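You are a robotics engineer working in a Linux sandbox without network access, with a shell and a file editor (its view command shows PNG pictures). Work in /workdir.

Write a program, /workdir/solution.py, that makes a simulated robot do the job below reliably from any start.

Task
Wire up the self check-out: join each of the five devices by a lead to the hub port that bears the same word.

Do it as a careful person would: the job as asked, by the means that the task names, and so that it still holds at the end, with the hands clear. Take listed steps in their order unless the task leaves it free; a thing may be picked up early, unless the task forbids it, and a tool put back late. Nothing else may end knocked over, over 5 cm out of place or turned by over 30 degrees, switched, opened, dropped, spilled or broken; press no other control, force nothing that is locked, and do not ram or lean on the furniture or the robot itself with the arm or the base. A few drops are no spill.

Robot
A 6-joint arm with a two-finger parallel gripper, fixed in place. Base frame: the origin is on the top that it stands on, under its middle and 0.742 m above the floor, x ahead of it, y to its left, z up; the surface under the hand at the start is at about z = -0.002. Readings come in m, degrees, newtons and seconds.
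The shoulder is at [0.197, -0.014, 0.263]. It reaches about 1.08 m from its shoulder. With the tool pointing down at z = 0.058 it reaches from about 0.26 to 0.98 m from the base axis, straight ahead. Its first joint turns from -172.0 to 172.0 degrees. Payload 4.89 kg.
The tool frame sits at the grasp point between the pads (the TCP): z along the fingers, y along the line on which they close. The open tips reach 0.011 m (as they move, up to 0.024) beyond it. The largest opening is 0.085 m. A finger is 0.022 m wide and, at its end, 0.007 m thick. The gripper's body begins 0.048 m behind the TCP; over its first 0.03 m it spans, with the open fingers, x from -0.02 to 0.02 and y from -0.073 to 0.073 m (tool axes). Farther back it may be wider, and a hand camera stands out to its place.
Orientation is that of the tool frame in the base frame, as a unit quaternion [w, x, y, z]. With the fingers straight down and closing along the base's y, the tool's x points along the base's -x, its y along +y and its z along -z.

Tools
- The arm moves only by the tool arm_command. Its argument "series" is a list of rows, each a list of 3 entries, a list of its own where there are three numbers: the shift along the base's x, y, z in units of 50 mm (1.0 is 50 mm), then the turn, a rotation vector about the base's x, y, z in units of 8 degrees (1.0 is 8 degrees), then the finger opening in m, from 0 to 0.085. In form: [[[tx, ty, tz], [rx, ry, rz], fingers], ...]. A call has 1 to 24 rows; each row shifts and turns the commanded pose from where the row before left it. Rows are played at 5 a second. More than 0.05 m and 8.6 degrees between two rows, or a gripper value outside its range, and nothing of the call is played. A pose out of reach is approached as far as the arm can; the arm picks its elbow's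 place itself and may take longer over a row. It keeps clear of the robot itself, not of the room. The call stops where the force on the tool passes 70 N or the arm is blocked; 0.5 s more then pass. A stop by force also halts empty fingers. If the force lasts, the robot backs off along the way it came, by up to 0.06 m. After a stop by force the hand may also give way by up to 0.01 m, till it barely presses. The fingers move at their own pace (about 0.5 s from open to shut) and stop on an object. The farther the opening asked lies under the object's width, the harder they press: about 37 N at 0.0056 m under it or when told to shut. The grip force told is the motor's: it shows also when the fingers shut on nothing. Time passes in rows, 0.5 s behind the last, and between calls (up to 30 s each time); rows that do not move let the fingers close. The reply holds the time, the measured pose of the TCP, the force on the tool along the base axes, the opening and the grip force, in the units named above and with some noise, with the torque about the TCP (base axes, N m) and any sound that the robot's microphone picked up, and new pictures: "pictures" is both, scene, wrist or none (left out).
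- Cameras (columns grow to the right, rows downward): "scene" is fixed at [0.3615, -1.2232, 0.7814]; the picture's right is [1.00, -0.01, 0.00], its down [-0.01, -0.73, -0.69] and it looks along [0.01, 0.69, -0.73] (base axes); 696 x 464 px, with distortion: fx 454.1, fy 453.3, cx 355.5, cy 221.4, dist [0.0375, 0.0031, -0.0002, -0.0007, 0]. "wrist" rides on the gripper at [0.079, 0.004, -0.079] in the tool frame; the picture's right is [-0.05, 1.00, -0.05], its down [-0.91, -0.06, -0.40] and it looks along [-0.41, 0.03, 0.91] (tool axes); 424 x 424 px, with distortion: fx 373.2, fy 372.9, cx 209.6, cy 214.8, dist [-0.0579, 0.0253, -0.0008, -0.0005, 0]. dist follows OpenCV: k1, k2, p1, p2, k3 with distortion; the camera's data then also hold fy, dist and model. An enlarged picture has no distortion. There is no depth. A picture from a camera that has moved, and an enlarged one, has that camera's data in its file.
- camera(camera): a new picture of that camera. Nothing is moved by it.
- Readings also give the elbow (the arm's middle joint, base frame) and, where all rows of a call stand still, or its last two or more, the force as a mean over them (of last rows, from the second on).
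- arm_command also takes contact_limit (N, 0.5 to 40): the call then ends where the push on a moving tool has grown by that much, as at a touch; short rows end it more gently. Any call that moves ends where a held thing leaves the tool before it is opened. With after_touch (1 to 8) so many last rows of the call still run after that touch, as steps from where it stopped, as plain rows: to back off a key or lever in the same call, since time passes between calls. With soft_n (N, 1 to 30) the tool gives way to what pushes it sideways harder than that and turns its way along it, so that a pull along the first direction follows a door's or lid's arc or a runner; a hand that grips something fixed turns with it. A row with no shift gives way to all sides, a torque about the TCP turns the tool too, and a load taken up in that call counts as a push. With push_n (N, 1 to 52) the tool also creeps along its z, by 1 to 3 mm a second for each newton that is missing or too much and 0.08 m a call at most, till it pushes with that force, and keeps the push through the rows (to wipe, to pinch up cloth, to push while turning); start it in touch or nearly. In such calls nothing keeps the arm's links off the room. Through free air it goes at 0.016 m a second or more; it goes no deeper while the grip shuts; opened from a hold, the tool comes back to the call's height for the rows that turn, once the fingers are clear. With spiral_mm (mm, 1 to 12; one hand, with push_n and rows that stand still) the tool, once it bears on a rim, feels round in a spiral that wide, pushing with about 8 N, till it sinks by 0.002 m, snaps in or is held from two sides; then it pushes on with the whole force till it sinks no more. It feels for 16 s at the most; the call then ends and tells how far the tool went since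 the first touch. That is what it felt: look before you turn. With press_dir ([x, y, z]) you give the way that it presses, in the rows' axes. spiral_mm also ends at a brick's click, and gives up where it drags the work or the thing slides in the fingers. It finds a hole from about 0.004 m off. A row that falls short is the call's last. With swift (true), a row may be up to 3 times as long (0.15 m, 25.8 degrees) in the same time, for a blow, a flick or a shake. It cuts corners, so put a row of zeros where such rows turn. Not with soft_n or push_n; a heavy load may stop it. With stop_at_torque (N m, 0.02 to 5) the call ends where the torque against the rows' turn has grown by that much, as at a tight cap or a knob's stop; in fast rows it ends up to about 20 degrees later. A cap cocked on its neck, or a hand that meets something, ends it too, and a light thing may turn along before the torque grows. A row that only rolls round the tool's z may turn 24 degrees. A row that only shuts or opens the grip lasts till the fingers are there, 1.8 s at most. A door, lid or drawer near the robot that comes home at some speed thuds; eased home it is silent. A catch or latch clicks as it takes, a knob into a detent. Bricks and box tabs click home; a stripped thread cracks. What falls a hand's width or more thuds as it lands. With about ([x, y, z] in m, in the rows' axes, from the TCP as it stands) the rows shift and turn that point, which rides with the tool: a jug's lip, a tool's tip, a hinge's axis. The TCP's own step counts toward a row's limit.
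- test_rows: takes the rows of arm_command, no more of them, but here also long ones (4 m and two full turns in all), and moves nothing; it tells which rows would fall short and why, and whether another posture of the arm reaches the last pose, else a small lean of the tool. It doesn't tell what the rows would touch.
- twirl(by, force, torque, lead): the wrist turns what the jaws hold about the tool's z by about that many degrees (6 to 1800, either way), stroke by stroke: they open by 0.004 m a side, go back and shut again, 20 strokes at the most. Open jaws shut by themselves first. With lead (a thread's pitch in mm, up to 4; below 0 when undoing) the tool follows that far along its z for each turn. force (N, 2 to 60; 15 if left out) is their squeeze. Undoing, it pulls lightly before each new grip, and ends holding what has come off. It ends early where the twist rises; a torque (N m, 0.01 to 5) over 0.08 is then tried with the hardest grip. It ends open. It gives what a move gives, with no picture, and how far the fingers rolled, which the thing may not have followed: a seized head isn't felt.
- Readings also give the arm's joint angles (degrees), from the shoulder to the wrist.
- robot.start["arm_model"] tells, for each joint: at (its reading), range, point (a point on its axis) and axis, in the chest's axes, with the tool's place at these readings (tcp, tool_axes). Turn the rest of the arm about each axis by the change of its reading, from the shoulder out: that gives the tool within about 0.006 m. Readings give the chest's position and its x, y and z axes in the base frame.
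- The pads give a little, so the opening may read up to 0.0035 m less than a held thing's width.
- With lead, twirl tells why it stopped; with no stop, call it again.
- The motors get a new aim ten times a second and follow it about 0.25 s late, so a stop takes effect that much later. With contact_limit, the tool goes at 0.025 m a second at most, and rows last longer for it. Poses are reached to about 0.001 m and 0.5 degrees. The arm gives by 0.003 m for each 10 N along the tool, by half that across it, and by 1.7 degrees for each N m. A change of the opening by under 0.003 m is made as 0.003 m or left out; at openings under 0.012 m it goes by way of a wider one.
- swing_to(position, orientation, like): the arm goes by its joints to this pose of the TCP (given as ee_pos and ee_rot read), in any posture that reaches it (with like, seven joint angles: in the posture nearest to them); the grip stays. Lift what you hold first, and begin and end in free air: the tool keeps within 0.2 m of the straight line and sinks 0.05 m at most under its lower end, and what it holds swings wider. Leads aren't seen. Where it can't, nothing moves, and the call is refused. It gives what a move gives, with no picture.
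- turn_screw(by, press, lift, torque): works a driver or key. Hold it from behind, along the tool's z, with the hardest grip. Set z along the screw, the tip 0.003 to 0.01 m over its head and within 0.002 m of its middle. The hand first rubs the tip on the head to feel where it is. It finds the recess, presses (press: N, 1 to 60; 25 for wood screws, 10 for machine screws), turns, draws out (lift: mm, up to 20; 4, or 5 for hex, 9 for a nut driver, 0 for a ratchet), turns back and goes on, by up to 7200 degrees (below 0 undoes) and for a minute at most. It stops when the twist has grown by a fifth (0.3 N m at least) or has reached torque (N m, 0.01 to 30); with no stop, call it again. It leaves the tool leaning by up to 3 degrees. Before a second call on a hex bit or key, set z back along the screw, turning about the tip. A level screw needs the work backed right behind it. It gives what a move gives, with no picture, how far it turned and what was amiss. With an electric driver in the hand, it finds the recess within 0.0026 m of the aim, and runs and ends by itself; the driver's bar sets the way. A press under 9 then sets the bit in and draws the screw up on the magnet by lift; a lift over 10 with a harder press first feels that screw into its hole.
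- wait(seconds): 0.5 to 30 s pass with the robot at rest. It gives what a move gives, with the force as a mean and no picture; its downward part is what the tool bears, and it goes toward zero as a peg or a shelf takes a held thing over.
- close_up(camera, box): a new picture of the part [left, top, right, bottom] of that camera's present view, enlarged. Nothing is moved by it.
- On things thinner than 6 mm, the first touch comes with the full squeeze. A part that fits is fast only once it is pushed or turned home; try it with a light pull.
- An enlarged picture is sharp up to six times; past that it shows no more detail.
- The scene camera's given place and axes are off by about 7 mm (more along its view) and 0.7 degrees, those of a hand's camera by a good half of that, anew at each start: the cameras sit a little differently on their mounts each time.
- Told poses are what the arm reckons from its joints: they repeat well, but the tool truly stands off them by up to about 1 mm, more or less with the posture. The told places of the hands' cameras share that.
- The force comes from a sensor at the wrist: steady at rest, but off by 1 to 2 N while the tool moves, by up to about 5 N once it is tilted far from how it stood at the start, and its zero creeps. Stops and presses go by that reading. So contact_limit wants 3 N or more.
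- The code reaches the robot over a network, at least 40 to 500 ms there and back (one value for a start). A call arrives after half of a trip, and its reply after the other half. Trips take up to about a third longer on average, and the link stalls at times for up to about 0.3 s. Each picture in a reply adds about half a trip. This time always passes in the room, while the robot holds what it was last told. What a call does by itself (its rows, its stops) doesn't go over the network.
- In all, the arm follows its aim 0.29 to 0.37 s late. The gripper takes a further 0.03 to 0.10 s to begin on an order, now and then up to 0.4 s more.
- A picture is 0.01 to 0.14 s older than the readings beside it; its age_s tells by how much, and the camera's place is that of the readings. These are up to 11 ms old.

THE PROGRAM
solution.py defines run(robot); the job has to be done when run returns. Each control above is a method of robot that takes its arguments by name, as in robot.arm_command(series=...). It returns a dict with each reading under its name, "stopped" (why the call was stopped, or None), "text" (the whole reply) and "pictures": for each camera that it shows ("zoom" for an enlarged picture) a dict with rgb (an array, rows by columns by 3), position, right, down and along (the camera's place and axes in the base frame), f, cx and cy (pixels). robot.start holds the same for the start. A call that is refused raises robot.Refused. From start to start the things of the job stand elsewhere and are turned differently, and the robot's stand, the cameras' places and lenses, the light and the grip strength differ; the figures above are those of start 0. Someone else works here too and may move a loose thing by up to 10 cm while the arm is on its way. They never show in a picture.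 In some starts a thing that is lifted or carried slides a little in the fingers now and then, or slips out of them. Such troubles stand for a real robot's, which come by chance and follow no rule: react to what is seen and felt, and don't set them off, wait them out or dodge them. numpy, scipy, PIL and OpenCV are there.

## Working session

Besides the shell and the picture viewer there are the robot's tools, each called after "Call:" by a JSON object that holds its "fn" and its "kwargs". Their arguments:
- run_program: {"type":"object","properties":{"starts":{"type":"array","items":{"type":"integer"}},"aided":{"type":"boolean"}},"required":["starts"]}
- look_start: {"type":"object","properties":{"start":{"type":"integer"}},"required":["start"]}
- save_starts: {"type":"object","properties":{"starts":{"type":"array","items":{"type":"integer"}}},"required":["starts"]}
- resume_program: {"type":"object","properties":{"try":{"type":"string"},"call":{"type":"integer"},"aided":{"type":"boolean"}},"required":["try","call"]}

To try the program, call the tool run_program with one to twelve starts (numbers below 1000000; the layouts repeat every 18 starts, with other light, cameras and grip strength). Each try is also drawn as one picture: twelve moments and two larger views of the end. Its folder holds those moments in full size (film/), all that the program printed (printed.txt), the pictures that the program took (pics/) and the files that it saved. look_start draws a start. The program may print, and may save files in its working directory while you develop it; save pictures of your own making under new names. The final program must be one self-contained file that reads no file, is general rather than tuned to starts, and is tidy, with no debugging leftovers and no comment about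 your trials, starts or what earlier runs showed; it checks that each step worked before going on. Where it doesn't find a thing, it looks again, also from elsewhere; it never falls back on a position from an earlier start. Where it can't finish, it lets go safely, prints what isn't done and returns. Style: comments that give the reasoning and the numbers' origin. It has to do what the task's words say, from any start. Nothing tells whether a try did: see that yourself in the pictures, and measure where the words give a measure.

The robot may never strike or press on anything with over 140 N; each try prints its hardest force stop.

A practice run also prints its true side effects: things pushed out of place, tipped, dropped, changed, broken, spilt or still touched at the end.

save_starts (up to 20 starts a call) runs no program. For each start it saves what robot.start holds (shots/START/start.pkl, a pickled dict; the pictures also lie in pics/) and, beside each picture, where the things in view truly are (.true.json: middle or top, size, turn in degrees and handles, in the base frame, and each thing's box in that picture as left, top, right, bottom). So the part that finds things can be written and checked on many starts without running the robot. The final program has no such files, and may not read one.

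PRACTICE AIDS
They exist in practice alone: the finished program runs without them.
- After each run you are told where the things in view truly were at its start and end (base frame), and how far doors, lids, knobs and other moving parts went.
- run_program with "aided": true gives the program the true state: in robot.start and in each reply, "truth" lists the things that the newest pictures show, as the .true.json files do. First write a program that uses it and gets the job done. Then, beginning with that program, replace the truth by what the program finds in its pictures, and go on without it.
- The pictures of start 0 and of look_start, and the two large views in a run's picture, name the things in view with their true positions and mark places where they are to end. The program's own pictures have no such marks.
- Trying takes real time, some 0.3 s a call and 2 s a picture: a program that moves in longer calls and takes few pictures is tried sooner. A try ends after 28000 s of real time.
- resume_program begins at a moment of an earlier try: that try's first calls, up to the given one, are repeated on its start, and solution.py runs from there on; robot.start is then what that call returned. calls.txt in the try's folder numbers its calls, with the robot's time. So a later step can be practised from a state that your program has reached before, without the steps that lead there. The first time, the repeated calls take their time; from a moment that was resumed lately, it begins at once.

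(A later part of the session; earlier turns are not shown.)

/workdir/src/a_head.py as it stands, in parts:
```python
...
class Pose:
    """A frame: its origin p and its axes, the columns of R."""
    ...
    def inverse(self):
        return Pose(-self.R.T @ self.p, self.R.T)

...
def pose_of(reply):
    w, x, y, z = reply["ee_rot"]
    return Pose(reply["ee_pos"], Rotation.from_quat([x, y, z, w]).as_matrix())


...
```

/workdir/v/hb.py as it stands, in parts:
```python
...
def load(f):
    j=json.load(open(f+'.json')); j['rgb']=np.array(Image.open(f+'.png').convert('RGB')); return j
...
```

```bash
cd /workdir && cat src/h_handle.py
```

```text
# ---------------------------------------------------------------- handling a plug

PUSH_STEP = 1.5 * MM    # adds about 5 N where the plug does not move
MOST_PUSH = 48          # N: the stiffest push fits take 45
STIFFNESS = 5000        # N/m: the arm gives by 2 mm for 10 N, about
# Tries at a port: mm sideways and upward, degrees of roll, and the rise in N that tells a stuck nose. A port
# draws the nose in from about 1.3 mm aside and 2 mm above or below. A cord's twist can leave a plug rolled in the pads.
PECKS = ((0, 0, 0, 7), (0, 0, 0, 10), (0, 1.8, 0, 7), (0, -1.8, 0, 7), (0, 0, 6, 10), (0, 0, -6, 10),
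         (1.7, 0, 0, 7), (-1.7, 0, 0, 7), (0, 0, 0, 18))
# Held across its edges, a plug may have rolled much farther, mostly toward lying flat between the pads.
CORNER_PECKS = PECKS[:2] + ((0, 0, 9, 10), (0, 0, 18, 10), (0, 0, -9, 10)) + PECKS[2:]


def drawn_off(kin, pose):
    """Where the open fingers go from a plug: up, and back along their length if the arm can."""
    away = pose.shifted(0.015 * UP - 0.025 * pose.R[:, 2])
    return away if kin.workable([away]) else pose.shifted(0.04 * UP)


class Handling:
    """The moves with one plug. While it is held, grip is the tool's frame in the plug's."""

    def __init__(self, arm, lead, failures=0):
        self.arm, self.lead = arm, lead
        self.grip = None
        # A well-held plug's edges show by 0.5 or more. After failures less will do, in case the light is to blame.
        self.least_edge = 0.45 / (1 + failures // 2)
        # A nose that misses stops at its own length, and a port's catch begins 4 mm from home. Half way it is inside.
        self.inside = -(lead.nose + 4 * MM) / 2

    @property
    def plug(self):
        return self.arm.pose @ self.grip.inverse()

    def view_of(self, plug):
        return self.arm.close_up(plug.out(self.lead.middle), 0.085)

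    def move(self, poses):
        """Move with the plug, but not against a pull of its cord."""
        for _ in range(3):
            stopped = self.arm.play(poses, contact_limit=7)["stopped"]
            if self.arm.width < 2 * MM:
                raise Trouble("the plug slipped out of the fingers")
            if not stopped:
                return
            wrist = self.arm.pose.out(-0.2 * UP)        # tells how far the move has come, even where it only turns
            poses = poses[np.argmin([np.linalg.norm(pose.out(-0.2 * UP) - wrist) for pose in poses]):]
        raise Trouble("something holds the plug back")

    def look_again(self, plug, eye):
        """Find a lying plug from just over it, since it may have been moved while the arm was on its way.

        From behind, the camera tells well where the plug lies sideways, but not lengthwise. One that rests on
        a cord is higher than it was taken to be, on the line of sight from the eye that saw it last.
        """
        view, sight = self.view_of(plug), eye - plug.out(self.lead.middle)
        fits = [fit_plug([view], self.lead, plug.shifted(sight * z / sight[2]), (0.15, 1.5, 0, 0, 0, 1), 2 * MM)
                for z in (0, *np.arange(6, 25, 3) * MM)]         # a cord is nearly 6 mm thick
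        best = max(fits, key=lambda fit: fit[1])
        if best[1] > max(0.45, fits[0][1] + 0.25):
            return best[0]
        if fits[0][1] > 0.35 or self.lead.shows_at(plug, view):
            return fits[0][0]
        raise Trouble("the plug is not where it was")

    def take(self, plug, grip, opening, eye):
        arm, lead = self.arm, self.lead
        arm.go_to((plug @ grip).shifted(HOVER * UP), opening)
        arm.play(through([arm.pose] + [(plug @ grip).shifted(0.028 * UP)] * 2, step=0.015))
        plug = self.look_again(plug, eye)
        arm.settle_at((plug @ grip).shifted(0.014 * UP))
        if arm.line(plug @ grip, 0.003, contact_limit=4)["stopped"]:
            arm.shift(0.5 * MM * UP)
        if arm.pose.p[2] - (plug @ grip).p[2] > 5 * MM:
            raise Trouble("a finger came down on something")
        arm.grip(0)
        if arm.width > lead.width + 2 * MM + lead.height * abs(grip.R[2, 1]):       # a cord beside it is caught too
            arm.grip(arm.width + 4 * MM)
            arm.settle_at((plug @ grip).shifted(4 * MM * UP))
            arm.grip(0)
        if arm.width < 2 * MM:
            raise Trouble("the fingers shut on nothing")
        self.grip = plug.inverse() @ arm.pose

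    def carry(self, goal, sidestep=(0, 0)):
        self.move(carrying_way(self.arm.kin.row, self.lead, self.plug, goal, self.grip, sidestep))

    def look_in_hand(self, tolerance):
        """See how the plug sits now. It can slide and pitch in the pads; less than the tolerance is taken for noise."""
        view, tip = self.view_of(self.plug), [self.lead.nose, 0, 0]
        plug, _ = fit_plug([view], self.lead, self.plug, (1.5, 0.5, 1, 0.1, 3, 0.5), 2 * MM)
        edges = edge_profiles(view, self.lead, plug, 0.4 * MM)[1].max(1)
        if edges.sum() <= self.least_edge * len(edges):
            raise Trouble("the plug sits askew in the fingers")
        _, aside, up = self.plug.into(plug.out(tip))
        self.grip = (plug if abs(up) > tolerance else self.plug @ Pose([0, aside, 0])).inverse() @ self.arm.pose

    def push(self, port, as_far_as, zero, firmness=np.inf):
        """Push in steps, giving way sideways, till the plug is so far in, or home, or stuck. Gives the last force."""
        arm, trail, snaps, past_snap = self.arm, [], self.arm.snaps, 0
        force = np.zeros(3)
        while past_snap < 2 and len(trail) < 40:
            sideways = np.sign(force[1:]) * np.maximum(np.abs(force[1:]) - 1, 0) / STIFFNESS
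            arm.shift(port.R @ [PUSH_STEP, *np.clip(sideways, -0.6 * MM, 0.6 * MM)])
            depth, force = port.into(self.plug.p)[0], (arm.force - zero) @ port.R
            past_snap += arm.snaps > snaps
            trail.append((depth, -force[0]))
            # A plug that goes in moves on as the push grows. One that stands on the housing does not.
            stuck = any(depth - earlier < 0.5 * MM and -force[0] - push > firmness for earlier, push in trail)
            if depth > as_far_as or -force[0] > MOST_PUSH or stuck and depth < self.inside:
                break
        return force

    def ease(self, port, zero):
        """Take the load off the hand, so that it does not spring when the fingers open."""
        for _ in range(5):
            force = (self.arm.force - zero) @ port.R
            if np.linalg.norm(force) < 2.5:
                return
            self.arm.shift(port.R @ force / STIFFNESS * 0.9)

    def insert(self, port, as_far_as):
        """Lower the carried plug before a port and push it in. Gives whether it was heard to snap home.

        Without that snap a plug may just have slid in the fingers. One that is deep in its port resists a light pull.
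        """
        arm, nose, width, slant = self.arm, self.lead.nose, self.arm.width, self.grip.R[2, 1]
        self.move([port @ Pose([-nose - 0.006, 0, 0]) @ self.grip] * 2)
        for count, (y, z, roll, firmness) in enumerate(PECKS if abs(slant) < 0.3 else CORNER_PECKS):
            self.look_in_hand(0 if count == 1 else 2 * MM)
            before = port @ Pose([-nose - 2 * MM, y * MM, z * MM], turn((1, 0, 0), roll if slant < 0 else -roll))
            if roll and not arm.kin.workable([before @ self.grip]):
                continue
            arm.settle_at(before @ self.grip)
            zero, snaps = arm.resting_force(), arm.snaps
            self.push(port, as_far_as, zero, firmness)
            entered = port.into(self.plug.p)[0] > self.inside
            self.ease(port, zero)
            if arm.snaps > snaps or entered and as_far_as < 0:
                return arm.snaps > snaps
            backed_off = arm.pose.shifted(-0.005 * port.R[:, 0])
            if entered and arm.line(backed_off, 0.001, contact_limit=4)["stopped"]:
                self.ease(port, zero)
                return False
            self.move([backed_off])
            if arm.width < width - 2.5 * MM:
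                raise Trouble("the plug has rolled over in the fingers")
        raise Trouble("the plug does not go into its port")

    def press_home(self, port):
        """Push on a plug's back, with the fingers round its relief: a stiff port wants more than the pads' friction.

        Gives whether it was heard or felt to be home.
        """
        arm, lead = self.arm, self.lead
        rot = port.R.T @ arm.pose.R
        arm.grip(lead.width + 0.01)
        self.grip = Pose([-lead.body, 0, 0] - rot @ (-PAD_HALF, 0, TIP), rot)
        arm.settle_at(port @ Pose([2 * MM - lead.nose, 0, 0]) @ self.grip)
        arm.grip(2 * lead.radii[0] - 1 * MM)
        zero, snaps = arm.resting_force(), arm.snaps
        push = -self.push(port, 3 * MM, zero)[0]
        home = arm.snaps > snaps or push > 30 and port.into(self.plug.p)[0] > -2 * MM
        self.ease(port, zero)
        return home

    def release(self):
        self.arm.grip(self.lead.width + 0.01)
        self.grip = None
        self.arm.line(drawn_off(self.arm.kin, self.arm.pose), 0.015)

    def lay_down(self, place):
        self.arm.line(place @ self.grip, 0.005, contact_limit=5)
        self.release()

    def take_anew(self, port, grip):
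        """Stand the plug half way in a port, which holds it, and draw it out again in another grip."""
        arm = self.arm
        self.insert(port, -0.45 * self.lead.nose)
        plug = port @ Pose([port.into(self.plug.p)[0], 0, 0])
        arm.grip(0.028)
        self.grip = None
        arm.line(plug @ grip)
        arm.settle_at(plug @ grip)
        arm.grip(0)
        self.grip = grip
        arm.line(port @ Pose([-self.lead.nose - STAND_OFF, 0, 0]) @ grip, 0.003)

    def pull_cord(self, way):
        arm = self.arm
        arm.go_to(way[0].shifted(HOVER * UP), CORD_OPENING)
        arm.line(way[0].shifted(0.014 * UP), 0.015)
        if arm.line(way[0], 0.003, contact_limit=4)["stopped"]:
            arm.shift(0.5 * MM * UP)
        arm.grip(0)
        arm.play(way[1:], contact_limit=7)
        self.release()

    def give_up(self):
        """After a mishap: set down what the fingers may hold, and get them clear."""
        if self.grip and self.arm.width > 2 * MM:
            row = self.arm.kin.row
            x, _, z = row.into(self.plug.p)
            self.arm.shift(min(0, -self.lead.nose - STAND_OFF - x) * row.R[:, 0], 0.005, contact_limit=20)
            self.arm.shift((self.lead.height / 2 - z) * UP, 0.005, contact_limit=5)
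        self.release()
```

```bash
cd /workdir && cat src/i_main.py
```

```text
# ---------------------------------------------------------------- the job

# Looks for a lost plug, round the table before its port: (ahead, aside, distance, elevation, bearing).
SEARCH = [(ahead, aside, *station) for ahead, *station in (
    (-0.11, 0.33, 85, 0), (-0.07, 0.25, 50, 0), (-0.24, 0.3, 65, 180), (-0.12, 0.26, 50, 90), (-0.12, 0.26, 50, -90))
    for aside in (0, -0.15, 0.15)]


def attempt(action, *arguments):
    """A part of the job that fails is reported, and the rest goes on."""
    try:
        return action(*arguments)
    except Trouble as trouble:
        print(trouble)
        return None


class Wiring:
    """Keeps track of the ten plugs and works till all are in their ports."""

    def __init__(self, arm, pairs):
        self.arm, self.row = arm, arm.kin.row
        arm.kin.housings = housings(pairs, self.row)
        scale = np.ptp(self.row.into([on_hub.p for on_hub, _ in pairs])[:, 1]) / 0.192      # all sizes vary together
        pairs = sorted(pairs, key=lambda pair: np.linalg.norm(pair[0].p - pair[1].p))
        self.leads, self.ends = [Lead(name, scale) for name in LEADS], []
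        for lead in self.leads:         # of two leads of a kind, the shorter gets the nearer device
            pair = next((pair for pair in pairs if pair[0].kind == lead.kind), None)
            if pair is None:
                raise Trouble(f"no ports fit the {lead.name} lead")
            pairs.remove(pair)
            frames = [Pose(port.p, self.row.R) for port in pair]
            self.ends += [End(arm.kin, lead, frame, frames[0]) for frame in frames]
        self.planner = Planner(arm.kin, self.ends)
        self.last_handled = None

    def confirmed(self, lead, guess, known):
        """Check a guess in an enlarged picture. Gives the plug's frame, or None.

        Cords and wood fit the outline by 0.45 at most. A known plug that has not moved may be half hidden and fit less.
        """
        spot = guess.out(lead.middle)
        view = self.arm.close_up(spot, 0.088)
        seated = [end.port.out(lead.middle) - view.pose.p for end in self.ends if end.lead is lead and end.seated]
        fits = [fit_lying(view, lead, start) for start in [guess] + plug_guesses(view, lead, spot, 0.016, self.row, 2)]
        for plug, quality in sorted(fits, key=lambda fit: -merit(view, lead, *fit)):
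            sight = unit(plug.out(lead.middle) - view.pose.p)
            if (quality > (0.33 if lead.apart(plug, known) < 2 * MM else 0.47) and lead.shows_at(plug, view)
                    and view.sees(plug.out([[(0, 0, 0), (-lead.body - lead.relief / 2, 0, 0)]])).all()
                    and all(np.linalg.norm(np.cross(other, sight)) > 0.015 for other in seated)):
                return plug
        return None

    def plugs_in(self, view, lead, spot, radius):
        """The lying plugs of a lead that a picture shows. New ones, and any at the spot, are checked enlarged."""
        ends, found = [end for end in self.ends if end.lead is lead and not end.seated], []
        known = [end.plug for end in ends if end.plug]
        fits = [fit_lying(view, lead, guess) for guess in plug_guesses(view, lead, spot, radius, self.row, 6)]
        guesses = [plug for plug, quality in sorted(fits, key=lambda fit: -fit[1]) if quality > 0.57]
        for plug in guesses + [plug for plug in known if np.linalg.norm(plug.p - spot) < 0.03]:
            if len(found) == len(ends) or lead.apart(plug, found) < 0.012:
                continue
            if lead.apart(plug, known) > 2 * MM or np.linalg.norm(plug.p - spot) < 0.03:
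                plug = self.confirmed(lead, plug, known)
            if plug and lead.apart(plug, found) > 0.012:
                found.append(plug)
        return found

    def look_at(self, spot, distance, elevation=85, bearing=0):
        """Look at a part of the table and bring what is known of the lying plugs up to date. Gives the picture."""
        self.arm.set_posture(1)
        if not self.arm.aim_camera(spot, stations(self.row, distance, elevation, bearing)):
            return None
        view = self.arm.picture()
        self.planner.note_cords(view)
        for lead in self.leads:
            ends = [end for end in self.ends if end.lead is lead and not end.seated]
            if not ends:
                continue
            plugs = self.plugs_in(view, lead, spot, 0.6 * distance)
            plugs += [end.plug for end in ends
                      if end.plug and np.linalg.norm(end.plug.p - spot) > 0.03 and lead.apart(end.plug, plugs) > 0.02]
            plugs = plugs[:len(ends)]
            for end in ends:
                end.plug = None
            apart = [[np.sum((end.port.p - plug.p) ** 2) for plug in plugs] for end in ends]
            for a, b in zip(*optimize.linear_sum_assignment(apart)):        # this way no lead crosses itself
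                ends[a].plug = plugs[b]
        return view

    def draw_out(self, end):
        """Draw a plug that could not be taken where it lies some way by its cord."""
        for bearing in (0, 180):
            view = end.plug and self.look_at(end.plug.out([-0.12, 0, 0]), 0.33, 75, bearing)
            pull = view and end.plug and self.planner.cord_pull(end, cord_behind(view, end.lead, end.plug))
            if pull:
                posture, way = pull
                spot, end.plug = end.plug.p + way[-1].p - way[1].p, None
                self.arm.set_posture(posture)
                Handling(self.arm, end.lead).pull_cord(way)
                self.look_at(spot, 0.33)
                return

    def gap_at(self, end):
        """How far the shoulder of the plug in a port stands off the housing, seen from above; None if no plug shows."""
        self.arm.set_posture(1)
        spot = end.port.out(end.lead.middle)
        for elevation, bearing in ((88, 0), (65, 60), (65, -60)):
            if self.arm.aim_camera(spot, stations(self.row, 0.25, elevation, bearing)):
                view = self.arm.close_up(spot, 0.085)
                plug, quality = search_plug(view, end.lead, end.port @ Pose([-0.004, 0, 0]), (4, 0.9, 0.1, 0, 0.1, 2))
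                if quality > 0.5 and end.lead.shows_at(plug, view):
                    return -end.port.into(plug.p)[0]
        return None

    def inspect(self, end):
        """Look at a port. Unless it is just as it should be, feel for its plug and press that home."""
        gap = self.gap_at(end)
        if (gap is None or gap > 2 * MM) if end.seated else gap is not None:
            hand, pose = Handling(self.arm, end.lead), end.port @ Pose([-0.01, 0, 0]) @ (end.regrip or end.grips[0])
            self.arm.set_posture(end.posture)
            self.arm.go_to(drawn_off(self.arm.kin, pose), end.lead.width + 0.01)
            self.arm.line(pose, 0.01)
            end.seated = bool(attempt(hand.press_home, end.port))
            hand.release()
        if end.seated:
            end.plug = None

    def search(self):
        """Look for the plugs whose places are not known. One that was handled may have been left standing in a port."""
        for end in self.ends:
            while not (end.seated or end.plug) and end.looks < len(SEARCH):
                ahead, aside, *station = SEARCH[end.looks]
                end.looks += 1
                self.look_at(self.row.out([ahead, self.row.into(end.port.p)[1] + aside, 0]), *station)
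                if end.looks == 1 and end.failed_grips and not end.plug:
                    for other in self.ends:
                        if other.lead is end.lead and not other.seated:
                            self.inspect(other)

    def carry_out(self, plan):
        end = plan.end
        hand = Handling(self.arm, end.lead, len(end.failed_grips))
        end.tries, end.looks, self.last_handled = end.tries + 1, 0, end
        self.planner.cord_maps.clear()
        eye = (self.arm.pose @ self.arm.mount).p
        try:
            self.arm.set_posture(plan.posture)
            hand.take(end.plug, plan.grip, plan.opening, eye)
            hand.carry(plan.resting_place or end.first_port, plan.sidestep)
            if plan.resting_place:
                hand.lay_down(plan.resting_place)
                end.plug = plan.resting_place
                return
            if end.regrip:
                hand.take_anew(end.first_port, end.regrip)
                hand.carry(end.port)
            end.plug, end.seated = None, hand.insert(end.port, 3 * MM) or hand.press_home(end.port)
            hand.release()
        except Trouble as trouble:
            print(f"{end.name}: {trouble}")
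            if hand.grip:
                below = [*hand.plug.p[:2], self.row.p[2] + end.lead.height / 2]
                end.plug = level_pose(below, heading_of(hand.plug.R[:, 0]))
            hand.give_up()
        if not end.seated:
            end.failed_grips.append(plan.grip)

    def step(self, patient):
        """Get on with one plug. Gives False when there is nothing that can be done."""
        self.search()
        plan = self.planner.choose(patient, self.last_handled)
        if not plan:
            return False
        if plan.resting_place:
            self.look_at(plan.resting_place.out(plan.end.lead.middle), 0.33)
        if plan.end.plug:
            spot = plan.end.plug.out(plan.end.lead.middle)
            self.look_at(spot, 0.24)            # cords drag plugs about, so the plan is made anew from a fresh look
            plan = self.planner.choose(patient, plan.end)
            if plan and np.linalg.norm(plan.end.plug.p - spot) < 0.03:
                self.carry_out(plan)
        return True

    def work_round(self, patient):
        """Plug in what can be plugged in, then look at every port."""
        for end in self.ends:
            end.tries = end.looks = 0
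        for end in self.planner.at_hand(patient):       # left over from the last round
            attempt(self.draw_out, end)
        for _ in range(4 * len(self.ends)):
            if attempt(self.step, patient) is False:
                break
        for end in sorted(self.ends, key=lambda end: self.row.into(end.port.p)[1]):
            attempt(self.inspect, end)

    def finish(self):
        """Work in rounds till all is done. The last round leaves no port free for another end."""
        for patient in (True, True, True, False):
            self.work_round(patient)
            if all(end.seated for end in self.ends):
                return


def survey(arm):
    """Find the hub, the ports and their words. Should that fail, it is begun again from where the arm then is."""
    for attempts_left in (2, 1, 0):
        try:
            find_hub(arm)
            calibrate(arm)
            return Wiring(arm, pair_ports(survey_ports(arm), arm.kin.row))
        except Trouble as trouble:
            if not attempts_left:
                raise
            print(f"{trouble}; looking again")


def run(robot):
    arm = Arm(robot)
    try:
        wiring = survey(arm)
    except Trouble as trouble:
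        print(f"Not done: {trouble}. No lead has been touched.")
        return
    wiring.finish()
    attempt(arm.aim_camera, wiring.row.out([-0.05, 0, 0]), stations(wiring.row, 0.4, 70))   # ends high up and open
    left = [end.name for end in wiring.ends if not end.seated]
    print("Not done: " + ", ".join(left) + "." if left else "All five leads are plugged in at both ends.")
```

```bash
cd /workdir && cat src/*.py > solution.py && ls runs | tail -30 && cat dev/mf.sh dev/mr.sh && cat dev/t.py && cat v/jb.py v/hb.py
```

```text
023_start51
023_start54
023_start81
024_start108
024_start109
024_start110
024_start111
024_start112
024_start114
024_start115
024_start116
024_start121
024_start122
024_start123
024_start124
025_start111
025_start123
026_start111
027_start108
027_start111
027_start112
027_start114
027_start122
027_start123
027_start124
027_start44
028_start111
028_start114
028_start24
028_start44
#!/bin/bash
cd /workdir; (cat src/*.py dev/log.py; echo "STATE=None"; cat dev/t.py) > solution.py; python3 -c "import solution"
#!/bin/bash
cd /workdir; (cat src/*.py dev/log.py dev/model.py; python3 dev/state.py $1 $2; cat dev/t.py) > solution.py; python3 -c "import solution"

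np.set_printoptions(suppress=True,linewidth=200,precision=1)
RB=[]; SN=[]; CUR={}
def wrap(cls,name,before=None,after=None):
    f=getattr(cls,name)
    def g(*a,**k):
        if before: before(*a,**k)
        r=f(*a,**k)
        if after: after(r,*a,**k)
        return r
    setattr(cls,name,g)
def pd(P): return None if P is None else (P.p.tolist(),P.R.tolist())
def dif(A,B): D=A.inverse()@B; return np.r_[D.p*1000,np.degrees(to_rotvec(D.R))]
def true_of(lead,P):
    T=[t for t in RB[0].last.get('truth',[]) if t['name']==lead.name+' plug']
    if not T: return ''
    c=P.out([(lead.nose-lead.body-lead.relief)/2,0,0]); t=min(T,key=lambda t:np.linalg.norm(t['centre']-c))
    return 'T %s y%.0f t%.0f'%(((t['centre']-c)@P.R*1000).round(1),(t['yaw']+90-heading_of(P.R[:,0])+180)%360-180,t['tilt'])
def pidx(w,e): return sorted(w.ends,key=lambda e:-w.row.into(e.port.p)[1]).index(e)
def gname(lead,G):
    for c in SQUARE_GRIPS+ROUGH_GRIPS:
        g=side_grip(lead,*c)
        if np.allclose(g.p,G.p) and np.allclose(g.R,G.R): return c
def state(w):
    a=w.arm
    return dict(cp=a.correction.p.tolist(),cR=a.correction.R.tolist(),table=float(a.kin.table),hp=w.row.p.tolist(),hR=w.row.R.tolist(),
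       ports=[(e.lead.kind,e.port.p.tolist()) for e in sorted(w.ends,key=lambda e:-w.row.into(e.port.p)[1])],ends=[(pd(e.plug),bool(e.seated),e.tries) for e in w.ends])
def _b(w,*a):
    RB[0].mark('state',state=state(w)); CUR['steps']=CUR.get('steps',0)+1
    if CUR['steps']>STEPS or RB[0].n>CALLS: raise RuntimeError('CUT')
wrap(Wiring,'step',_b)
def _b(w,plan):
    e=plan.end; RB[0].mark('job',k=pidx(w,e),lead=e.lead.name)
    print('== [%d] %d %s'%(RB[0].n,pidx(w,e),e.lead.name),gname(e.lead,plan.grip),'o%.0f'%((plan.opening-e.lead.width)*1e3),'post',plan.posture,'ss %s'%(plan.sidestep,) if any(plan.sidestep) else '','at',dif(e.port,e.plug)[[0,1,5]].round(),'-> %s'%dif(e.port,plan.resting_place)[[0,1,5]].round() if plan.resting_place else 'FIX' if e.regrip else '')
wrap(Wiring,'carry_out',_b)
wrap(Wiring,'look_at',lambda w,spot,*a,**k:RB[0].mark('look',spot=spot,a=a,state=state(w)))
def _b(h,P): RB[0].mark('view',P=pd(P),lead=h.lead.name,held=h.grip is not None)
def _a(v,h,P): CUR['v']=v; CUR['P']=P
wrap(Handling,'view_of',_b,_a)
def _a(r,h,plug,grip,*a): print('  took',dif(grip.inverse(),h.grip.inverse()),'w %.1f/%.1f'%(h.arm.width*1e3,h.lead.width*1e3),'gf',RB[0].last['grip_force'],'moved',dif(plug,h.plug)[[0,1,2,5]])
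wrap(Handling,'take',None,_a)
def _a(r,h,*a): print('  hand',dif(CUR['P'],h.plug),'q %.2f'%fit_quality(CUR['v'],h.lead,h.plug),'w %.1f'%(h.arm.width*1e3),true_of(h.lead,h.plug))
wrap(Handling,'look_in_hand',None,_a)
def _b(h,*a): CUR['n']=len(RB[0].log)
def _a(r,h,port,far,zero,*a):
    s=''
    for e in RB[0].log[CUR['n']:]:
        if 'ee_pos' not in e.get('out',{}): continue
        o=e['out']; p=port.into((pose_of(o)@h.grip.inverse()).p)*1000; f=(o['ft_force']-zero)@port.R
        if f[0]<-1: s+=' %.1f:%.0f'%(p[0],-f[0])+('(%.0f,%.0f)'%tuple(f[1:]) if abs(f[1:]).max()>3 else '')
        s+='*' if 'snap' in o['text'] else ''
    print('  push',s,'| yz',p[1:])
wrap(Handling,'push',_b,_a)
def resumed(arm):
    S=STATE
    arm.correction=Pose(S['cp'],S['cR']); arm.kin.table=S['table']; arm.kin.row=Pose(S['hp'],S['hR'])
    PP=[Port(k,np.array(p)) for k,p in S['ports']]
    w=Wiring(arm,[(PP[a],PP[b]) for a,b in ((2,1),(3,0),(4,9),(5,8),(6,7))])
    for e,(p,s,t) in zip(w.ends,S.get('ends',[])): e.plug,e.seated,e.tries=p and Pose(*p),s,t
    return w
def _a(r,w,e): print('  gap',pidx(w,e),r and round(r*1000,1),true_of(e.lead,e.port))
wrap(Wiring,'gap_at',lambda w,e:RB[0].mark('gap',k=pidx(w,e),lead=e.lead.name),_a)
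wrap(Handling,'press_home',lambda *a:print('  PRESS HOME'))
wrap(Handling,'pull_cord',lambda h,way:print('  PULL CORD',h.lead.name,RB[0].n,h.arm.kin.row.into([way[0].p,way[-1].p]).ravel()*1000))
_run=run
if STATE: survey=resumed
def run(robot):
    robot=Logged(robot); RB.append(robot)
    if 'arm_model' not in robot.start: robot.start['arm_model']=MODEL
    try: _run(robot)
    except Exception: print(traceback.format_exc())
    robot.save()
    print('\n'*2600+'.')
STEPS=30; CALLS=1300

def _a(r,arm,g): print('hub',r,RB[0].n,(arm.kin.row.p*1000).round(),round(heading_of(arm.kin.row.R[:,0]),1))
_ch=confirm_hub
def confirm_hub(arm,g):
    r=_ch(arm,g); _ah(r,arm,g); return r
_ah=_a
exec(open('/workdir/v/hb.py').read())
# wide look before each job, and the job's close views
f='runs/%s/log.pkl'%sys.argv[1]; lo,hi=map(int,sys.argv[2:4]); size=int(sys.argv[4]) if len(sys.argv)>4 else 300
L=pickle.load(open(f,'rb')); d=f[:-7]
fs=sorted(glob.glob(d+'pics/*.json'),key=lambda f:(int(f.split('/')[-1].split('_')[0]),f)); fs=[x for x in fs if 'true' not in x]
fs=fs[len(fs)-max(e.get('pic',0) for e in L)-1:]
ims=[]
def add(e,t):
    im=load(fs[e['pic']][:-5])['rgb']; im=cv2.resize((255*(im/255)**0.75).astype(np.uint8),(size,size),interpolation=cv2.INTER_AREA); cv2.putText(im,'%d %s'%(e['call'],t),(2,14),0,0.5,(255,0,255),2); ims.append(im)
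for i,e in enumerate(L):
    if e['name']=='camera': wide=e
    if not lo<=e['call']<=hi: continue
    if e['name']=='mark' and e['tag']=='job': add(wide,e['data']['lead']); c=0
    if e['name']=='mark' and e['tag']=='view':
        c+=1
        if c<=3: add(L[i+1],'')
n=1500//size; ims+=[ims[0]*0]*(-len(ims)%n)
Image.fromarray(np.vstack([np.hstack(ims[k:k+n]) for k in range(0,len(ims),n)])).save('v/a.png')
import sys,json,glob; sys.path.insert(0,'/workdir')
exec(''.join(open(f).read() for f in sorted(glob.glob('/workdir/src/*.py'))))
from PIL import Image
np.set_printoptions(suppress=True,precision=3,linewidth=200)
def load(f):
    j=json.load(open(f+'.json')); j['rgb']=np.array(Image.open(f+'.png').convert('RGB')); return j
def draw(v,g,im,col):
    c=np.array([(x,y,z) for x in (0,HUB_DEPTH) for y in (-HUB_LENGTH/2,HUB_LENGTH/2) for z in (0,HUB_HEIGHT)])
    P=v.project(g.out(c)).astype(int)
    for a in range(8):
        for b in (1,2,4):
            if a&b==0: cv2.line(im,tuple(P[a].tolist()),tuple(P[a|b].tolist()),col,1)
import pickle,os
if os.path.exists('/workdir/v/rows.pkl'): ROWS=pickle.load(open('/workdir/v/rows.pkl','rb'))
else:
    ROWS={}
    for f in sorted(glob.glob('/workdir/runs/*/log.pkl'))[::-1]:
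        k=int(f.split('start')[1].split('/')[0].split('_')[0])%18
        if k in ROWS: continue
        for e in pickle.load(open(f,'rb')):
            if e['name']=='mark' and e['tag']=='state': S=e['data']['state']; ROWS[k]=(S['hp'],S['hR'],S['ports']); break
    pickle.dump(ROWS,open('/workdir/v/rows.pkl','wb'))
def true_row(n):
    hp,hR,P=ROWS[n%18]; return Pose([*P[4][1][:2],0],hR)
def err(n,g):
    D=true_row(n).inverse()@g; return [round(D.p[0]*1000),round(D.p[1]*1000),round(heading_of(D.R[:,0]),1)]
```

```bash
cd /workdir && ls runs/028_start111 | head -20 && sed -n 170,210p runs/028_start111/calls.txt | cut -c1-260
```

```text
calls.txt
film
film.png
log.pkl
pics
printed.txt
solution.py
170 240.6 s arm_command
171 241.7 s arm_command
172 242.6 s arm_command
173 243.5 s arm_command
174 244.4 s arm_command
175 245.4 s arm_command
176 246.3 s arm_command
177 247.2 s arm_command
178 248.1 s arm_command
179 249.0 s arm_command
180 249.9 s arm_command
181 250.8 s arm_command
182 251.8 s arm_command
183 252.7 s arm_command
184 253.8 s arm_command
185 255.7 s arm_command
186 256.6 s arm_command
187 257.6 s arm_command
188 258.7 s arm_command
189 260.8 s arm_command
190 279.3 s arm_command
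191 281.0 s arm_command
192 281.1 s close_up
193 282.3 s arm_command
194 284.0 s arm_command
195 285.1 s arm_command
196 286.4 s arm_command
197 291.6 s arm_command
198 294.9 s arm_command
199 295.0 s camera
200 295.9 s close_up
201 296.8 s close_up
202 299.3 s close_up
203 302.2 s arm_command
204 302.3 s camera
205 304.8 s close_up
206 318.1 s arm_command
207 319.4 s arm_command
208 319.5 s close_up
209 320.7 s arm_command
210 321.6 s arm_command
```

```bash
cd /workdir && cat dev/log.py && cat > v/ff.py <<'EOF'
exec(open('/workdir/v/hb.py').read())
# forces round the corner-grip carry
for f in sys.argv[1:]:
    L=pickle.load(open('runs/%s/log.pkl'%f,'rb'))
    row=None; on=False; print('=====',f)
    for i,e in enumerate(L):
        if e['name']=='mark' and e['tag']=='state': S=e['data']['state']; row=Pose(S['hp'],S['hR'])
        o=e.get('out',{})
        if e['name']=='arm_command' and abs(e['args']['series'][0][2]-0.028)<1e-6 and not on: on=12
        if on and 'ee_pos' in o:
            P=row.inverse()@pose_of(o)
            print(e['call'],e['name'][:3],len(e['args'].get('series',[])),(P.p*1000).round(),'F',(np.array(o['ft_force'])@row.R).round(1),'T',(np.array(o['torque'])@row.R).round(2),'w %.1f'%(o['grip_width']*1000),o['grip_force'],o['stopped'])
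            on-=1
EOF
python3 v/ff.py 028_start111 028_start114 027_start114 027_start111 2>&1 | cut -c1-200
```

```text
import pickle, time, traceback
class Logged:
    def __init__(s,robot):
        s._r=robot; s.start=robot.start; s.Refused=robot.Refused; s.log=[]; s.n=0; s.npic=len(robot.start['pictures']); s.tag=''
        s.log.append(dict(call=0,name='start',tag='',out=s._strip(robot.start)))
    def _strip(s,o):
        o=dict(o); o['pictures']={c:{k:v for k,v in p.items() if k!='rgb'} for c,p in o.get('pictures',{}).items()}; return o
    def __getattr__(s,name):
        def f(**k):
            o=getattr(s._r,name)(**k); s.n+=1
            e=dict(call=s.n,name=name,args=k,tag=s.tag,out=s._strip(o))
            for c,p in o.get('pictures',{}).items():
                e['pic']=s.npic; s.npic+=1
            s.log.append(e); s.last=o
            return o
        return f
    def mark(s,tag,**k):
        s.tag=tag; s.log.append(dict(call=s.n,name='mark',tag=tag,data=k))
    def save(s): pickle.dump(s.log,open('log.pkl','wb'))
===== 028_start111
184 arm 1 [-24.   4.  60.] F [-0.1 -0.4  0.4] T [ 0.06 -0.02 -0.01] w 28.5 0.0 None
185 arm 6 [-27.  12.  50.] F [ 0.1 -1.5  0.4] T [0.2  0.02 0.  ] w 28.5 0.1 None
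186 arm 1 [-26.  11.  49.] F [-0.6 -1.6  0.6] T [ 0.21 -0.05  0.08] w 28.5 0.0 None
187 arm 1 [-27.  12.  49.] F [-0.6 -1.9  0.5] T [ 0.26 -0.06  0.09] w 28.5 0.0 None
188 arm 1 [-27.  12.  49.] F [-0.9 -1.9  0.7] T [ 0.21 -0.07  0.07] w 20.1 31.0 None
189 arm 7 [-48.  11.  48.] F [-0.  -2.2  0.9] T [0.33 0.01 0.05] w 19.5 30.9 None
190 arm 23 [ -46. -409.   69.] F [-0.  -1.6  0.4] T [0.21 0.01 0.03] w 15.6 30.8 None
191 arm 2 [ -42. -409.   48.] F [-0.3 -2.2  0.9] T [ 0.3  -0.    0.07] w 15.6 30.5 None
193 arm 2 [ -47. -409.   48.] F [ 0.3 -2.1  0.7] T [ 0.29 -0.    0.04] w 15.6 30.6 None
194 arm 7 [ -46. -408.   35.] F [ 0.5 -1.   3.8] T [ 0.17 -0.02  0.06] w 15.6 30.4 stopped in row 5: the force on the tool changed by as much as was asked; the commanded pose now lies on the row's lin
195 arm 1 [ -47. -409.   35.] F [-0.1 -2.   1. ] T [0.3  0.02 0.04] w 25.2 0.1 None
196 arm 3 [ -56. -394.   68.] F [ 0.1 -1.6  0.3] T [ 0.22 -0.01  0.  ] w 25.2 0.2 None
===== 028_start114
149 arm 1 [-24.   6.  61.] F [-0.7  0.   0. ] T [-0.01 -0.07 -0.05] w 27.7 0.0 None
150 arm 6 [-24.  12.  48.] F [-1.1 -0.8  2.3] T [0.3  0.06 0.09] w 27.7 0.0 None
151 arm 1 [-26.  12.  46.] F [-1.  -0.8  2.6] T [0.32 0.07 0.09] w 27.7 0.1 None
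152 arm 1 [-25.  13.  47.] F [-0.9 -0.8  2. ] T [0.24 0.05 0.06] w 27.7 0.1 None
153 arm 1 [-25.  12.  47.] F [-1.3 -1.1  2. ] T [0.22 0.04 0.07] w 19.1 38.1 None
154 arm 8 [-48.  12.  47.] F [-0.7 -0.7  2.5] T [0.32 0.09 0.04] w 19.1 37.6 None
155 arm 24 [ -48. -406.   68.] F [-1.3 -0.3  2.2] T [0.27 0.06 0.07] w 18.7 37.9 None
156 arm 2 [ -40. -408.   48.] F [-1.3 -0.7  2.6] T [0.33 0.07 0.11] w 18.7 37.6 None
158 arm 1 [ -38. -408.   48.] F [-1.7 -0.6  2.5] T [0.3  0.01 0.13] w 18.7 38.1 None
159 arm 1 [ -38. -408.   48.] F [-1.7 -0.7  2.4] T [0.32 0.02 0.13] w 18.7 37.6 None
160 arm 2 [ -38. -408.   48.] F [-1.7 -0.7  2.3] T [0.29 0.   0.13] w 18.7 38.1 None
161 arm 1 [ -36. -407.   48.] F [-1.2 -0.6  2.3] T [0.28 0.05 0.09] w 18.7 37.4 None
===== 027_start114
175 arm 1 [-26.   5.  60.] F [-0.8  0.3  0.3] T [-0.05 -0.08 -0.04] w 27.7 0.1 None
176 arm 6 [-27.  12.  49.] F [-0.9 -0.6  1.9] T [0.24 0.08 0.05] w 27.7 0.0 None
177 arm 1 [-28.  13.  46.] F [-1.1 -0.8  2.5] T [0.29 0.07 0.08] w 27.7 0.1 None
178 arm 1 [-28.  12.  48.] F [-1.2 -0.8  1.8] T [0.25 0.03 0.11] w 27.7 0.0 None
179 arm 1 [-28.  11.  48.] F [-2.1 -1.1  2. ] T [0.23 0.04 0.07] w 19.1 38.7 None
180 arm 7 [-47.  13.  47.] F [-0.9 -0.8  1.9] T [0.24 0.05 0.09] w 19.1 37.8 None
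181 arm 24 [ -47. -388.   68.] F [-1.6  0.   1.6] T [0.16 0.   0.08] w 18.7 37.8 None
182 arm 1 [ -47. -407.   68.] F [-1.6  0.   2.2] T [0.23 0.02 0.09] w 17.9 37.7 None
183 arm 2 [ -41. -408.   48.] F [-1.6 -0.5  2.1] T [0.28 0.   0.12] w 17.9 37.5 None
185 arm 1 [ -38. -408.   47.] F [-1.8 -0.8  2.2] T [ 0.28 -0.02  0.14] w 17.9 37.9 None
186 arm 1 [ -37. -408.   48.] F [-1.5 -0.7  1.9] T [0.26 0.   0.11] w 17.9 37.8 None
187 arm 2 [ -37. -408.   48.] F [-2.  -0.4  1.5] T [ 0.19 -0.06  0.13] w 17.9 37.8 None
340 arm 1 [-32.   4.  60.] F [-1.1  0.4  0.4] T [-0.05 -0.04 -0.07] w 27.7 0.1 None
341 arm 6 [-27.  13.  49.] F [-1.4 -1.   2. ] T [ 0.29 -0.01  0.12] w 27.7 0.0 None
342 arm 1 [-28.  12.  48.] F [-0.8 -0.7  1.7] T [0.25 0.07 0.05] w 27.7 0.0 None
343 arm 1 [-28.  13.  46.] F [-1.1 -0.7  2.1] T [0.28 0.05 0.08] w 27.7 0.0 None
344 arm 1 [-28.  12.  47.] F [-1.7 -3.2  4. ] T [ 0.2  -0.05 -0.01] w 19.1 37.5 None
345 arm 7 [-47.  13.  48.] F [-0.7 -0.8  1.4] T [0.23 0.05 0.07] w 19.1 37.3 None
346 arm 24 [ -47. -408.   67.] F [-1.5 -0.3  1.9] T [0.24 0.01 0.1 ] w 17.9 37.6 None
347 arm 2 [ -41. -408.   48.] F [-1.1 -0.5  1.9] T [0.23 0.05 0.08] w 17.9 37.7 None
349 arm 1 [ -37. -408.   48.] F [-1.5 -0.7  1.8] T [ 0.27 -0.    0.13] w 17.9 37.5 None
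350 arm 2 [ -37. -408.   48.] F [-1.7 -0.9  1.6] T [ 0.27 -0.03  0.14] w 17.9 37.3 None
351 arm 1 [ -36. -408.   48.] F [-1.3 -0.5  1.6] T [0.22 0.02 0.09] w 17.9 37.4 None
352 arm 1 [ -34. -408.   48.] F [-1.1 -0.8  1.2] T [0.21 0.01 0.09] w 17.9 37.6 None
526 arm 1 [-27.   4.  62.] F [-1.3 -0.   0.3] T [ 0.02 -0.11 -0.06] w 27.7 0.1 None
527 arm 6 [-25.  12.  49.] F [-1.6 -1.1  2.1] T [ 0.31 -0.    0.14] w 27.7 0.1 None
528 arm 1 [-25.  13.  47.] F [-1.5 -0.4  1.7] T [ 0.2  -0.02  0.09] w 27.7 0.1 None
529 arm 1 [-24.  12.  48.] F [-1.5 -0.4  1.6] T [ 0.19 -0.03  0.08] w 27.7 0.0 None
530 arm 1 [-24.  12.  48.] F [-1.6 -0.6  1.7] T [ 0.2  -0.01  0.07] w 18.7 38.0 None
531 arm 8 [-47.  13.  47.] F [-1.3 -0.3  2.2] T [0.26 0.05 0.07] w 18.7 37.8 None
532 arm 24 [ -48. -388.   68.] F [-1.4 -0.4  1.9] T [0.23 0.01 0.06] w 18.7 37.6 None
533 arm 1 [ -48. -408.   68.] F [-1.4 -0.7  2. ] T [0.28 0.03 0.09] w 18.7 38.0 None
534 arm 2 [ -41. -408.   48.] F [-1.4 -1.   2. ] T [0.31 0.02 0.12] w 18.7 37.9 None
536 arm 1 [ -37. -407.   48.] F [-1.8 -1.1  1.5] T [ 0.29 -0.05  0.13] w 18.7 38.1 None
537 arm 1 [ -37. -408.   47.] F [-1.5 -0.8  1.6] T [ 0.26 -0.02  0.1 ] w 18.7 37.4 None
538 arm 2 [ -37. -408.   47.] F [-1.5 -0.8  1.7] T [ 0.27 -0.04  0.11] w 18.7 38.6 None
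===== 027_start111
244 arm 1 [-23.   3.  60.] F [-0.1  0.1  0.2] T [-0.   -0.03  0.  ] w 28.5 0.0 None
245 arm 6 [-27.  11.  50.] F [-0.2 -1.7  0.4] T [ 0.23 -0.04  0.05] w 28.5 0.1 None
246 arm 1 [-27.  11.  49.] F [-0.1 -2.2  0.9] T [ 0.32 -0.01  0.07] w 28.5 0.0 None
247 arm 1 [-27.  11.  50.] F [-0.1 -2.   0.8] T [ 0.29 -0.    0.06] w 28.5 0.0 None
248 arm 1 [-27.  11.  50.] F [-1.  -2.5  1.3] T [0.31 0.   0.06] w 20.1 30.9 None
249 arm 7 [-47.  11.  49.] F [-0.2 -2.2  0.8] T [ 0.33 -0.    0.1 ] w 19.5 30.7 None
250 arm 24 [ -49. -409.   68.] F [-0.4 -1.2  1.3] T [0.26 0.02 0.03] w 19.5 31.0 None
251 arm 2 [ -41. -409.   50.] F [-0.8 -1.6  0.8] T [ 0.28 -0.07  0.1 ] w 19.5 30.7 None
253 arm 1 [ -38. -408.   50.] F [-1.1 -2.2  1. ] T [ 0.34 -0.06  0.13] w 19.5 30.5 None
254 arm 1 [ -37. -409.   49.] F [-0.9 -1.9  0.5] T [ 0.27 -0.08  0.11] w 19.5 30.7 None
255 arm 2 [ -37. -409.   49.] F [-0.8 -1.9  0.2] T [ 0.25 -0.07  0.1 ] w 19.5 30.8 None
256 arm 1 [ -36. -409.   49.] F [-0.5 -1.8  0.8] T [ 0.27 -0.02  0.07] w 19.5 30.7 None
```

```bash
cd /workdir && ls runs/028_start111/film && grep -v '^$' runs/028_start111/printed.txt | cut -c1-170 | head -70
```

```text
00_0s.png
01_45s.png
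02_93s.png
03_136s.png
04_219s.png
05_390s.png
06_618s.png
07_821s.png
08_1012s.png
09_1209s.png
10_1509s.png
11_1809s.png
hub True 6 [ 449. -533.    0.] -103.5
== [142] 9 yellow (-5, 0, 0, 0) o4 post 1  at [-115.   32.   21.] -> [-100.   72.   25.]
  took [-0.4  0.4  0.   0.   0.1  0. ] w 15.3/15.4 gf 30.3 moved [-0.1  0.3 -0.  -0.1]
== [158] 9 yellow (10, 0) o4 post 1  at [-99.  70.  26.] FIX
  took [-0.5 -0.4 -0.1  0.2 -0.2  0. ] w 15.3/15.4 gf 30.8 moved [-0.1  0.8  0.   0.3]
  hand [0.  0.2 0.  0.  0.  0. ] q 0.80 w 15.3 T [ 0.3  0.7 -0.2] y0 t90
  push  -11.6:2 -11.1:4 -9.8:6 -8.4:4 -7.4:7 -6.7:9 -6.2:12 -4.9:15 | yz [0.1 0.6]
the yellow lead at its device: the plug sits askew in the fingers
== [205] 9 yellow (0, -6, -15, 180) o6 post 1  at [ -38.  -16. -150.] -> [-100.  104.  -25.]
  took [ 0.2  0.3 -1.   0.1 -0.4  0.4] w 12.9/15.4 gf 30.6 moved [ 0.   0.2  0.  -0. ]
== [234] 8 blue (0, 0) o4 post 1  at [-168.  -55.  -47.] -> [-100.    5.  -25.]
  took [ 0.5 -0.1 -0.7  0.   0.  -0.2] w 15.6/15.4 gf 30.9 moved [-0.1  0.2 -0.  -0.2]
== [251] 8 blue (25, 0) o4 post 1  at [-99.   5. -20.] 
  took [ 0.5  0.1 -0.8  0.1 -0.  -0.1] w 15.3/15.4 gf 31.0 moved [-0.   0.4  0.   0. ]
  hand [ 0.  0. -0.  0.  0.  0.] q 0.23 w 15.3 T [-1.   0.   0.2] y-0 t86
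  push  -10.8:2 -9.9:4 -8.8:4 -8.5:6 -6.9:6 -6.4:9 -6.3:13 -5.7:15 -5.2:18 -5.1:24 -5.0:24 -4.8:28(-2,3) -4.6:33 -4.5:36 -4.3:40 -1.4:36 1.9:31(1,-4)* 1.9:36 | yz [ 0.3 -
== [295] 2 grey (25, 0) o3 post 1  at [-110.   48.  -45.] 
  took [-0.8  0.5  0.5 -0.1  0.1 -0.3] w 17.1/17.4 gf 30.9 moved [-0.   0.4 -0.  -0.2]
  hand [-0.  -0.2 -0.   0.  -0.   0. ] q 0.78 w 17.1 T [-0.1  0.3  0.1] y0 t90
  push  -8.7:3(-1,3) -7.9:5 -7.5:7 -6.7:10 -5.8:13 -5.7:15 -4.7:16 -1.8:11* -0.4:13 | yz [0.5 0.6]
== [331] 1 grey (25, 0) o3 post 1  at [-43. -21.  10.] 
  took [-0.1  0.1 -0.   0.1 -0.6  0.2] w 17.1/17.4 gf 31.0 moved [-0.   0.3 -0.  -0.2]
  hand [ 0. -0. -0. -0.  0. -0.] q 0.80 w 17.1 T [0.  0.7 0.2] y0 t90
  push  -9.6:1 -8.4:1 -7.3:4 -6.5:6 -5.9:7 -4.9:9 -3.9:8 -2.2:9 -0.5:7* -0.2:12 | yz [0.5 0.3]
== [364] 6 red (25, 0) o3 post 1  at [-123.  -23.   18.] 
  took [-0.4  0.5 -0.8  0.   0.2  0.3] w 11.7/11.4 gf 30.6 moved [-0.   0.4 -0.   0.2]
  hand [ 0. -0.  0.  0.  0.  0.] q 0.00 w 11.7 T [ 0.3  0.1 -0.7] y-1 t90
  push  -13.5:2 -12.3:2 -10.3:2 -9.8:4 -7.6:4 -7.1:5 -6.2:7 -5.3:9 -4.5:12 -2.7:12 -1.9:12* -0.6:13 | yz [0.6 0.5]
== [400] 0 black (25, 0) o3 post 1  at [-67. -11.  -9.] 
  took [-0.2  0.8 -0.   0.4 -0.1 -0.1] w 17.1/17.4 gf 31.0 moved [0.  0.6 0.  0.2]
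  hand [-0.  -0.4  0.  -0.  -0.   0. ] q 0.21 w 17.1 T [-1.6 -0.2 -0.3] y-0 t90
  push  -8.3:2 -7.3:4 -6.5:5 -6.2:7 -6.1:10 -4.9:10 -3.7:13 -1.6:10 -0.9:13* -0.8:16 | yz [0.9 0.5]
== [438] 7 red (25, 0) o3 post 1  at [-149.  -44.  -94.] 
the red lead at its device: a finger came down on something
== [452] 7 red (10, 0) o9 post 1  at [-150.  -42.  -96.] 
the red lead at its device: a finger came down on something
== [465] 7 red (40, 0) o3 post 1  at [-150.  -43.  -95.] 
the red lead at its device: a finger came down on something
== [479] 7 red (25, 0) o9 post 1  at [-149.  -42.  -94.] 
the red lead at its device: a finger came down on something
== [492] 7 red (10, 0) o3 post 1  at [-148.  -41.  -93.] 
the red lead at its device: a finger came down on something
== [505] 7 red (40, 0) o9 post 1  at [-149.  -41.  -93.] 
the red lead at its device: a finger came down on something
  gap 9 None T [-14.8 182.2 -31.4] y96 t99
  gap 8 -0.2 T [-0.3  0.9  0.2] y-1 t90
  gap 7 None T [  0.1 102.4   0.4] y0 t90
  gap 6 -1.0 T [-0.4  0.6  0.3] y0 t90
  gap 5 None T [-137.2   38.3  -33.4] y46 t90
  gap 4 None T [-98.8  23.9 -33.5] y21 t90
  gap 3 None T [-86.8  29.5 -34.5] y-16 t90
  gap 2 0.8 T [-1.1  0.5  0.8] y0 t91
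  gap 1 0.1 T [-0.9  0.9  0.4] y0 t90
  gap 0 1.1 T [-1.2  0.5 -0.5] y0 t92
  PULL CORD red 563 [-145.6 -175.7   24.  -110.8 -130.5   33. ]
  PULL CORD yellow 584 [ -54.2 -376.1   24.  -124.7 -269.8   33. ]
== [617] 7 red (25, 0) o3 post 1  at [-179.   -4. -103.] 
  took [ 0.5  0.3 -2.4  0.4 -0.2  0.4] w 11.7/11.4 gf 30.9 moved [-0.   0.2  0.  -0. ]
  hand [ 0.  -0.2  0.   0.   0.  -0. ] q 0.81 w 11.7 T [-1.2 -0.2 -0.6] y-1 t90
  push  -11.8:2 -10.0:2 -9.2:3 -7.7:3 -6.2:4 -5.0:7 -4.4:8 -3.8:9 -2.1:9 -0.4:9* 0.5:12 | yz [0.4 0.3]
  gap 9 None T [ -8.  218.8 -31.4] y87 t99
  gap 8 0.1 T [-0.  -0.   0.2] y0 t90
  gap 7 0.2 T [-0.6  0.5  0.4] y-1 t90
  gap 6 -1.2 T [-0.4  0.6  0.3] y0 t91
  gap 5 None T [-107.7   65.8  -33.4] y91 t90
  gap 4 None T [-84.6  54.9 -33.5] y16 t90
  gap 3 None T [-86.8  29.5 -34.5] y-15 t90
  gap 2 0.5 T [-1.1  0.5  0.8] y0 t91
  gap 1 -0.2 T [-0.9  0.9  0.4] y0 t90
  gap 0 1.2 T [-1.2  0.5 -0.5] y0 t92
```

```bash
cd /workdir && python3 v/jb.py 028_start111 100 215 375
```

```text
(no output)
```

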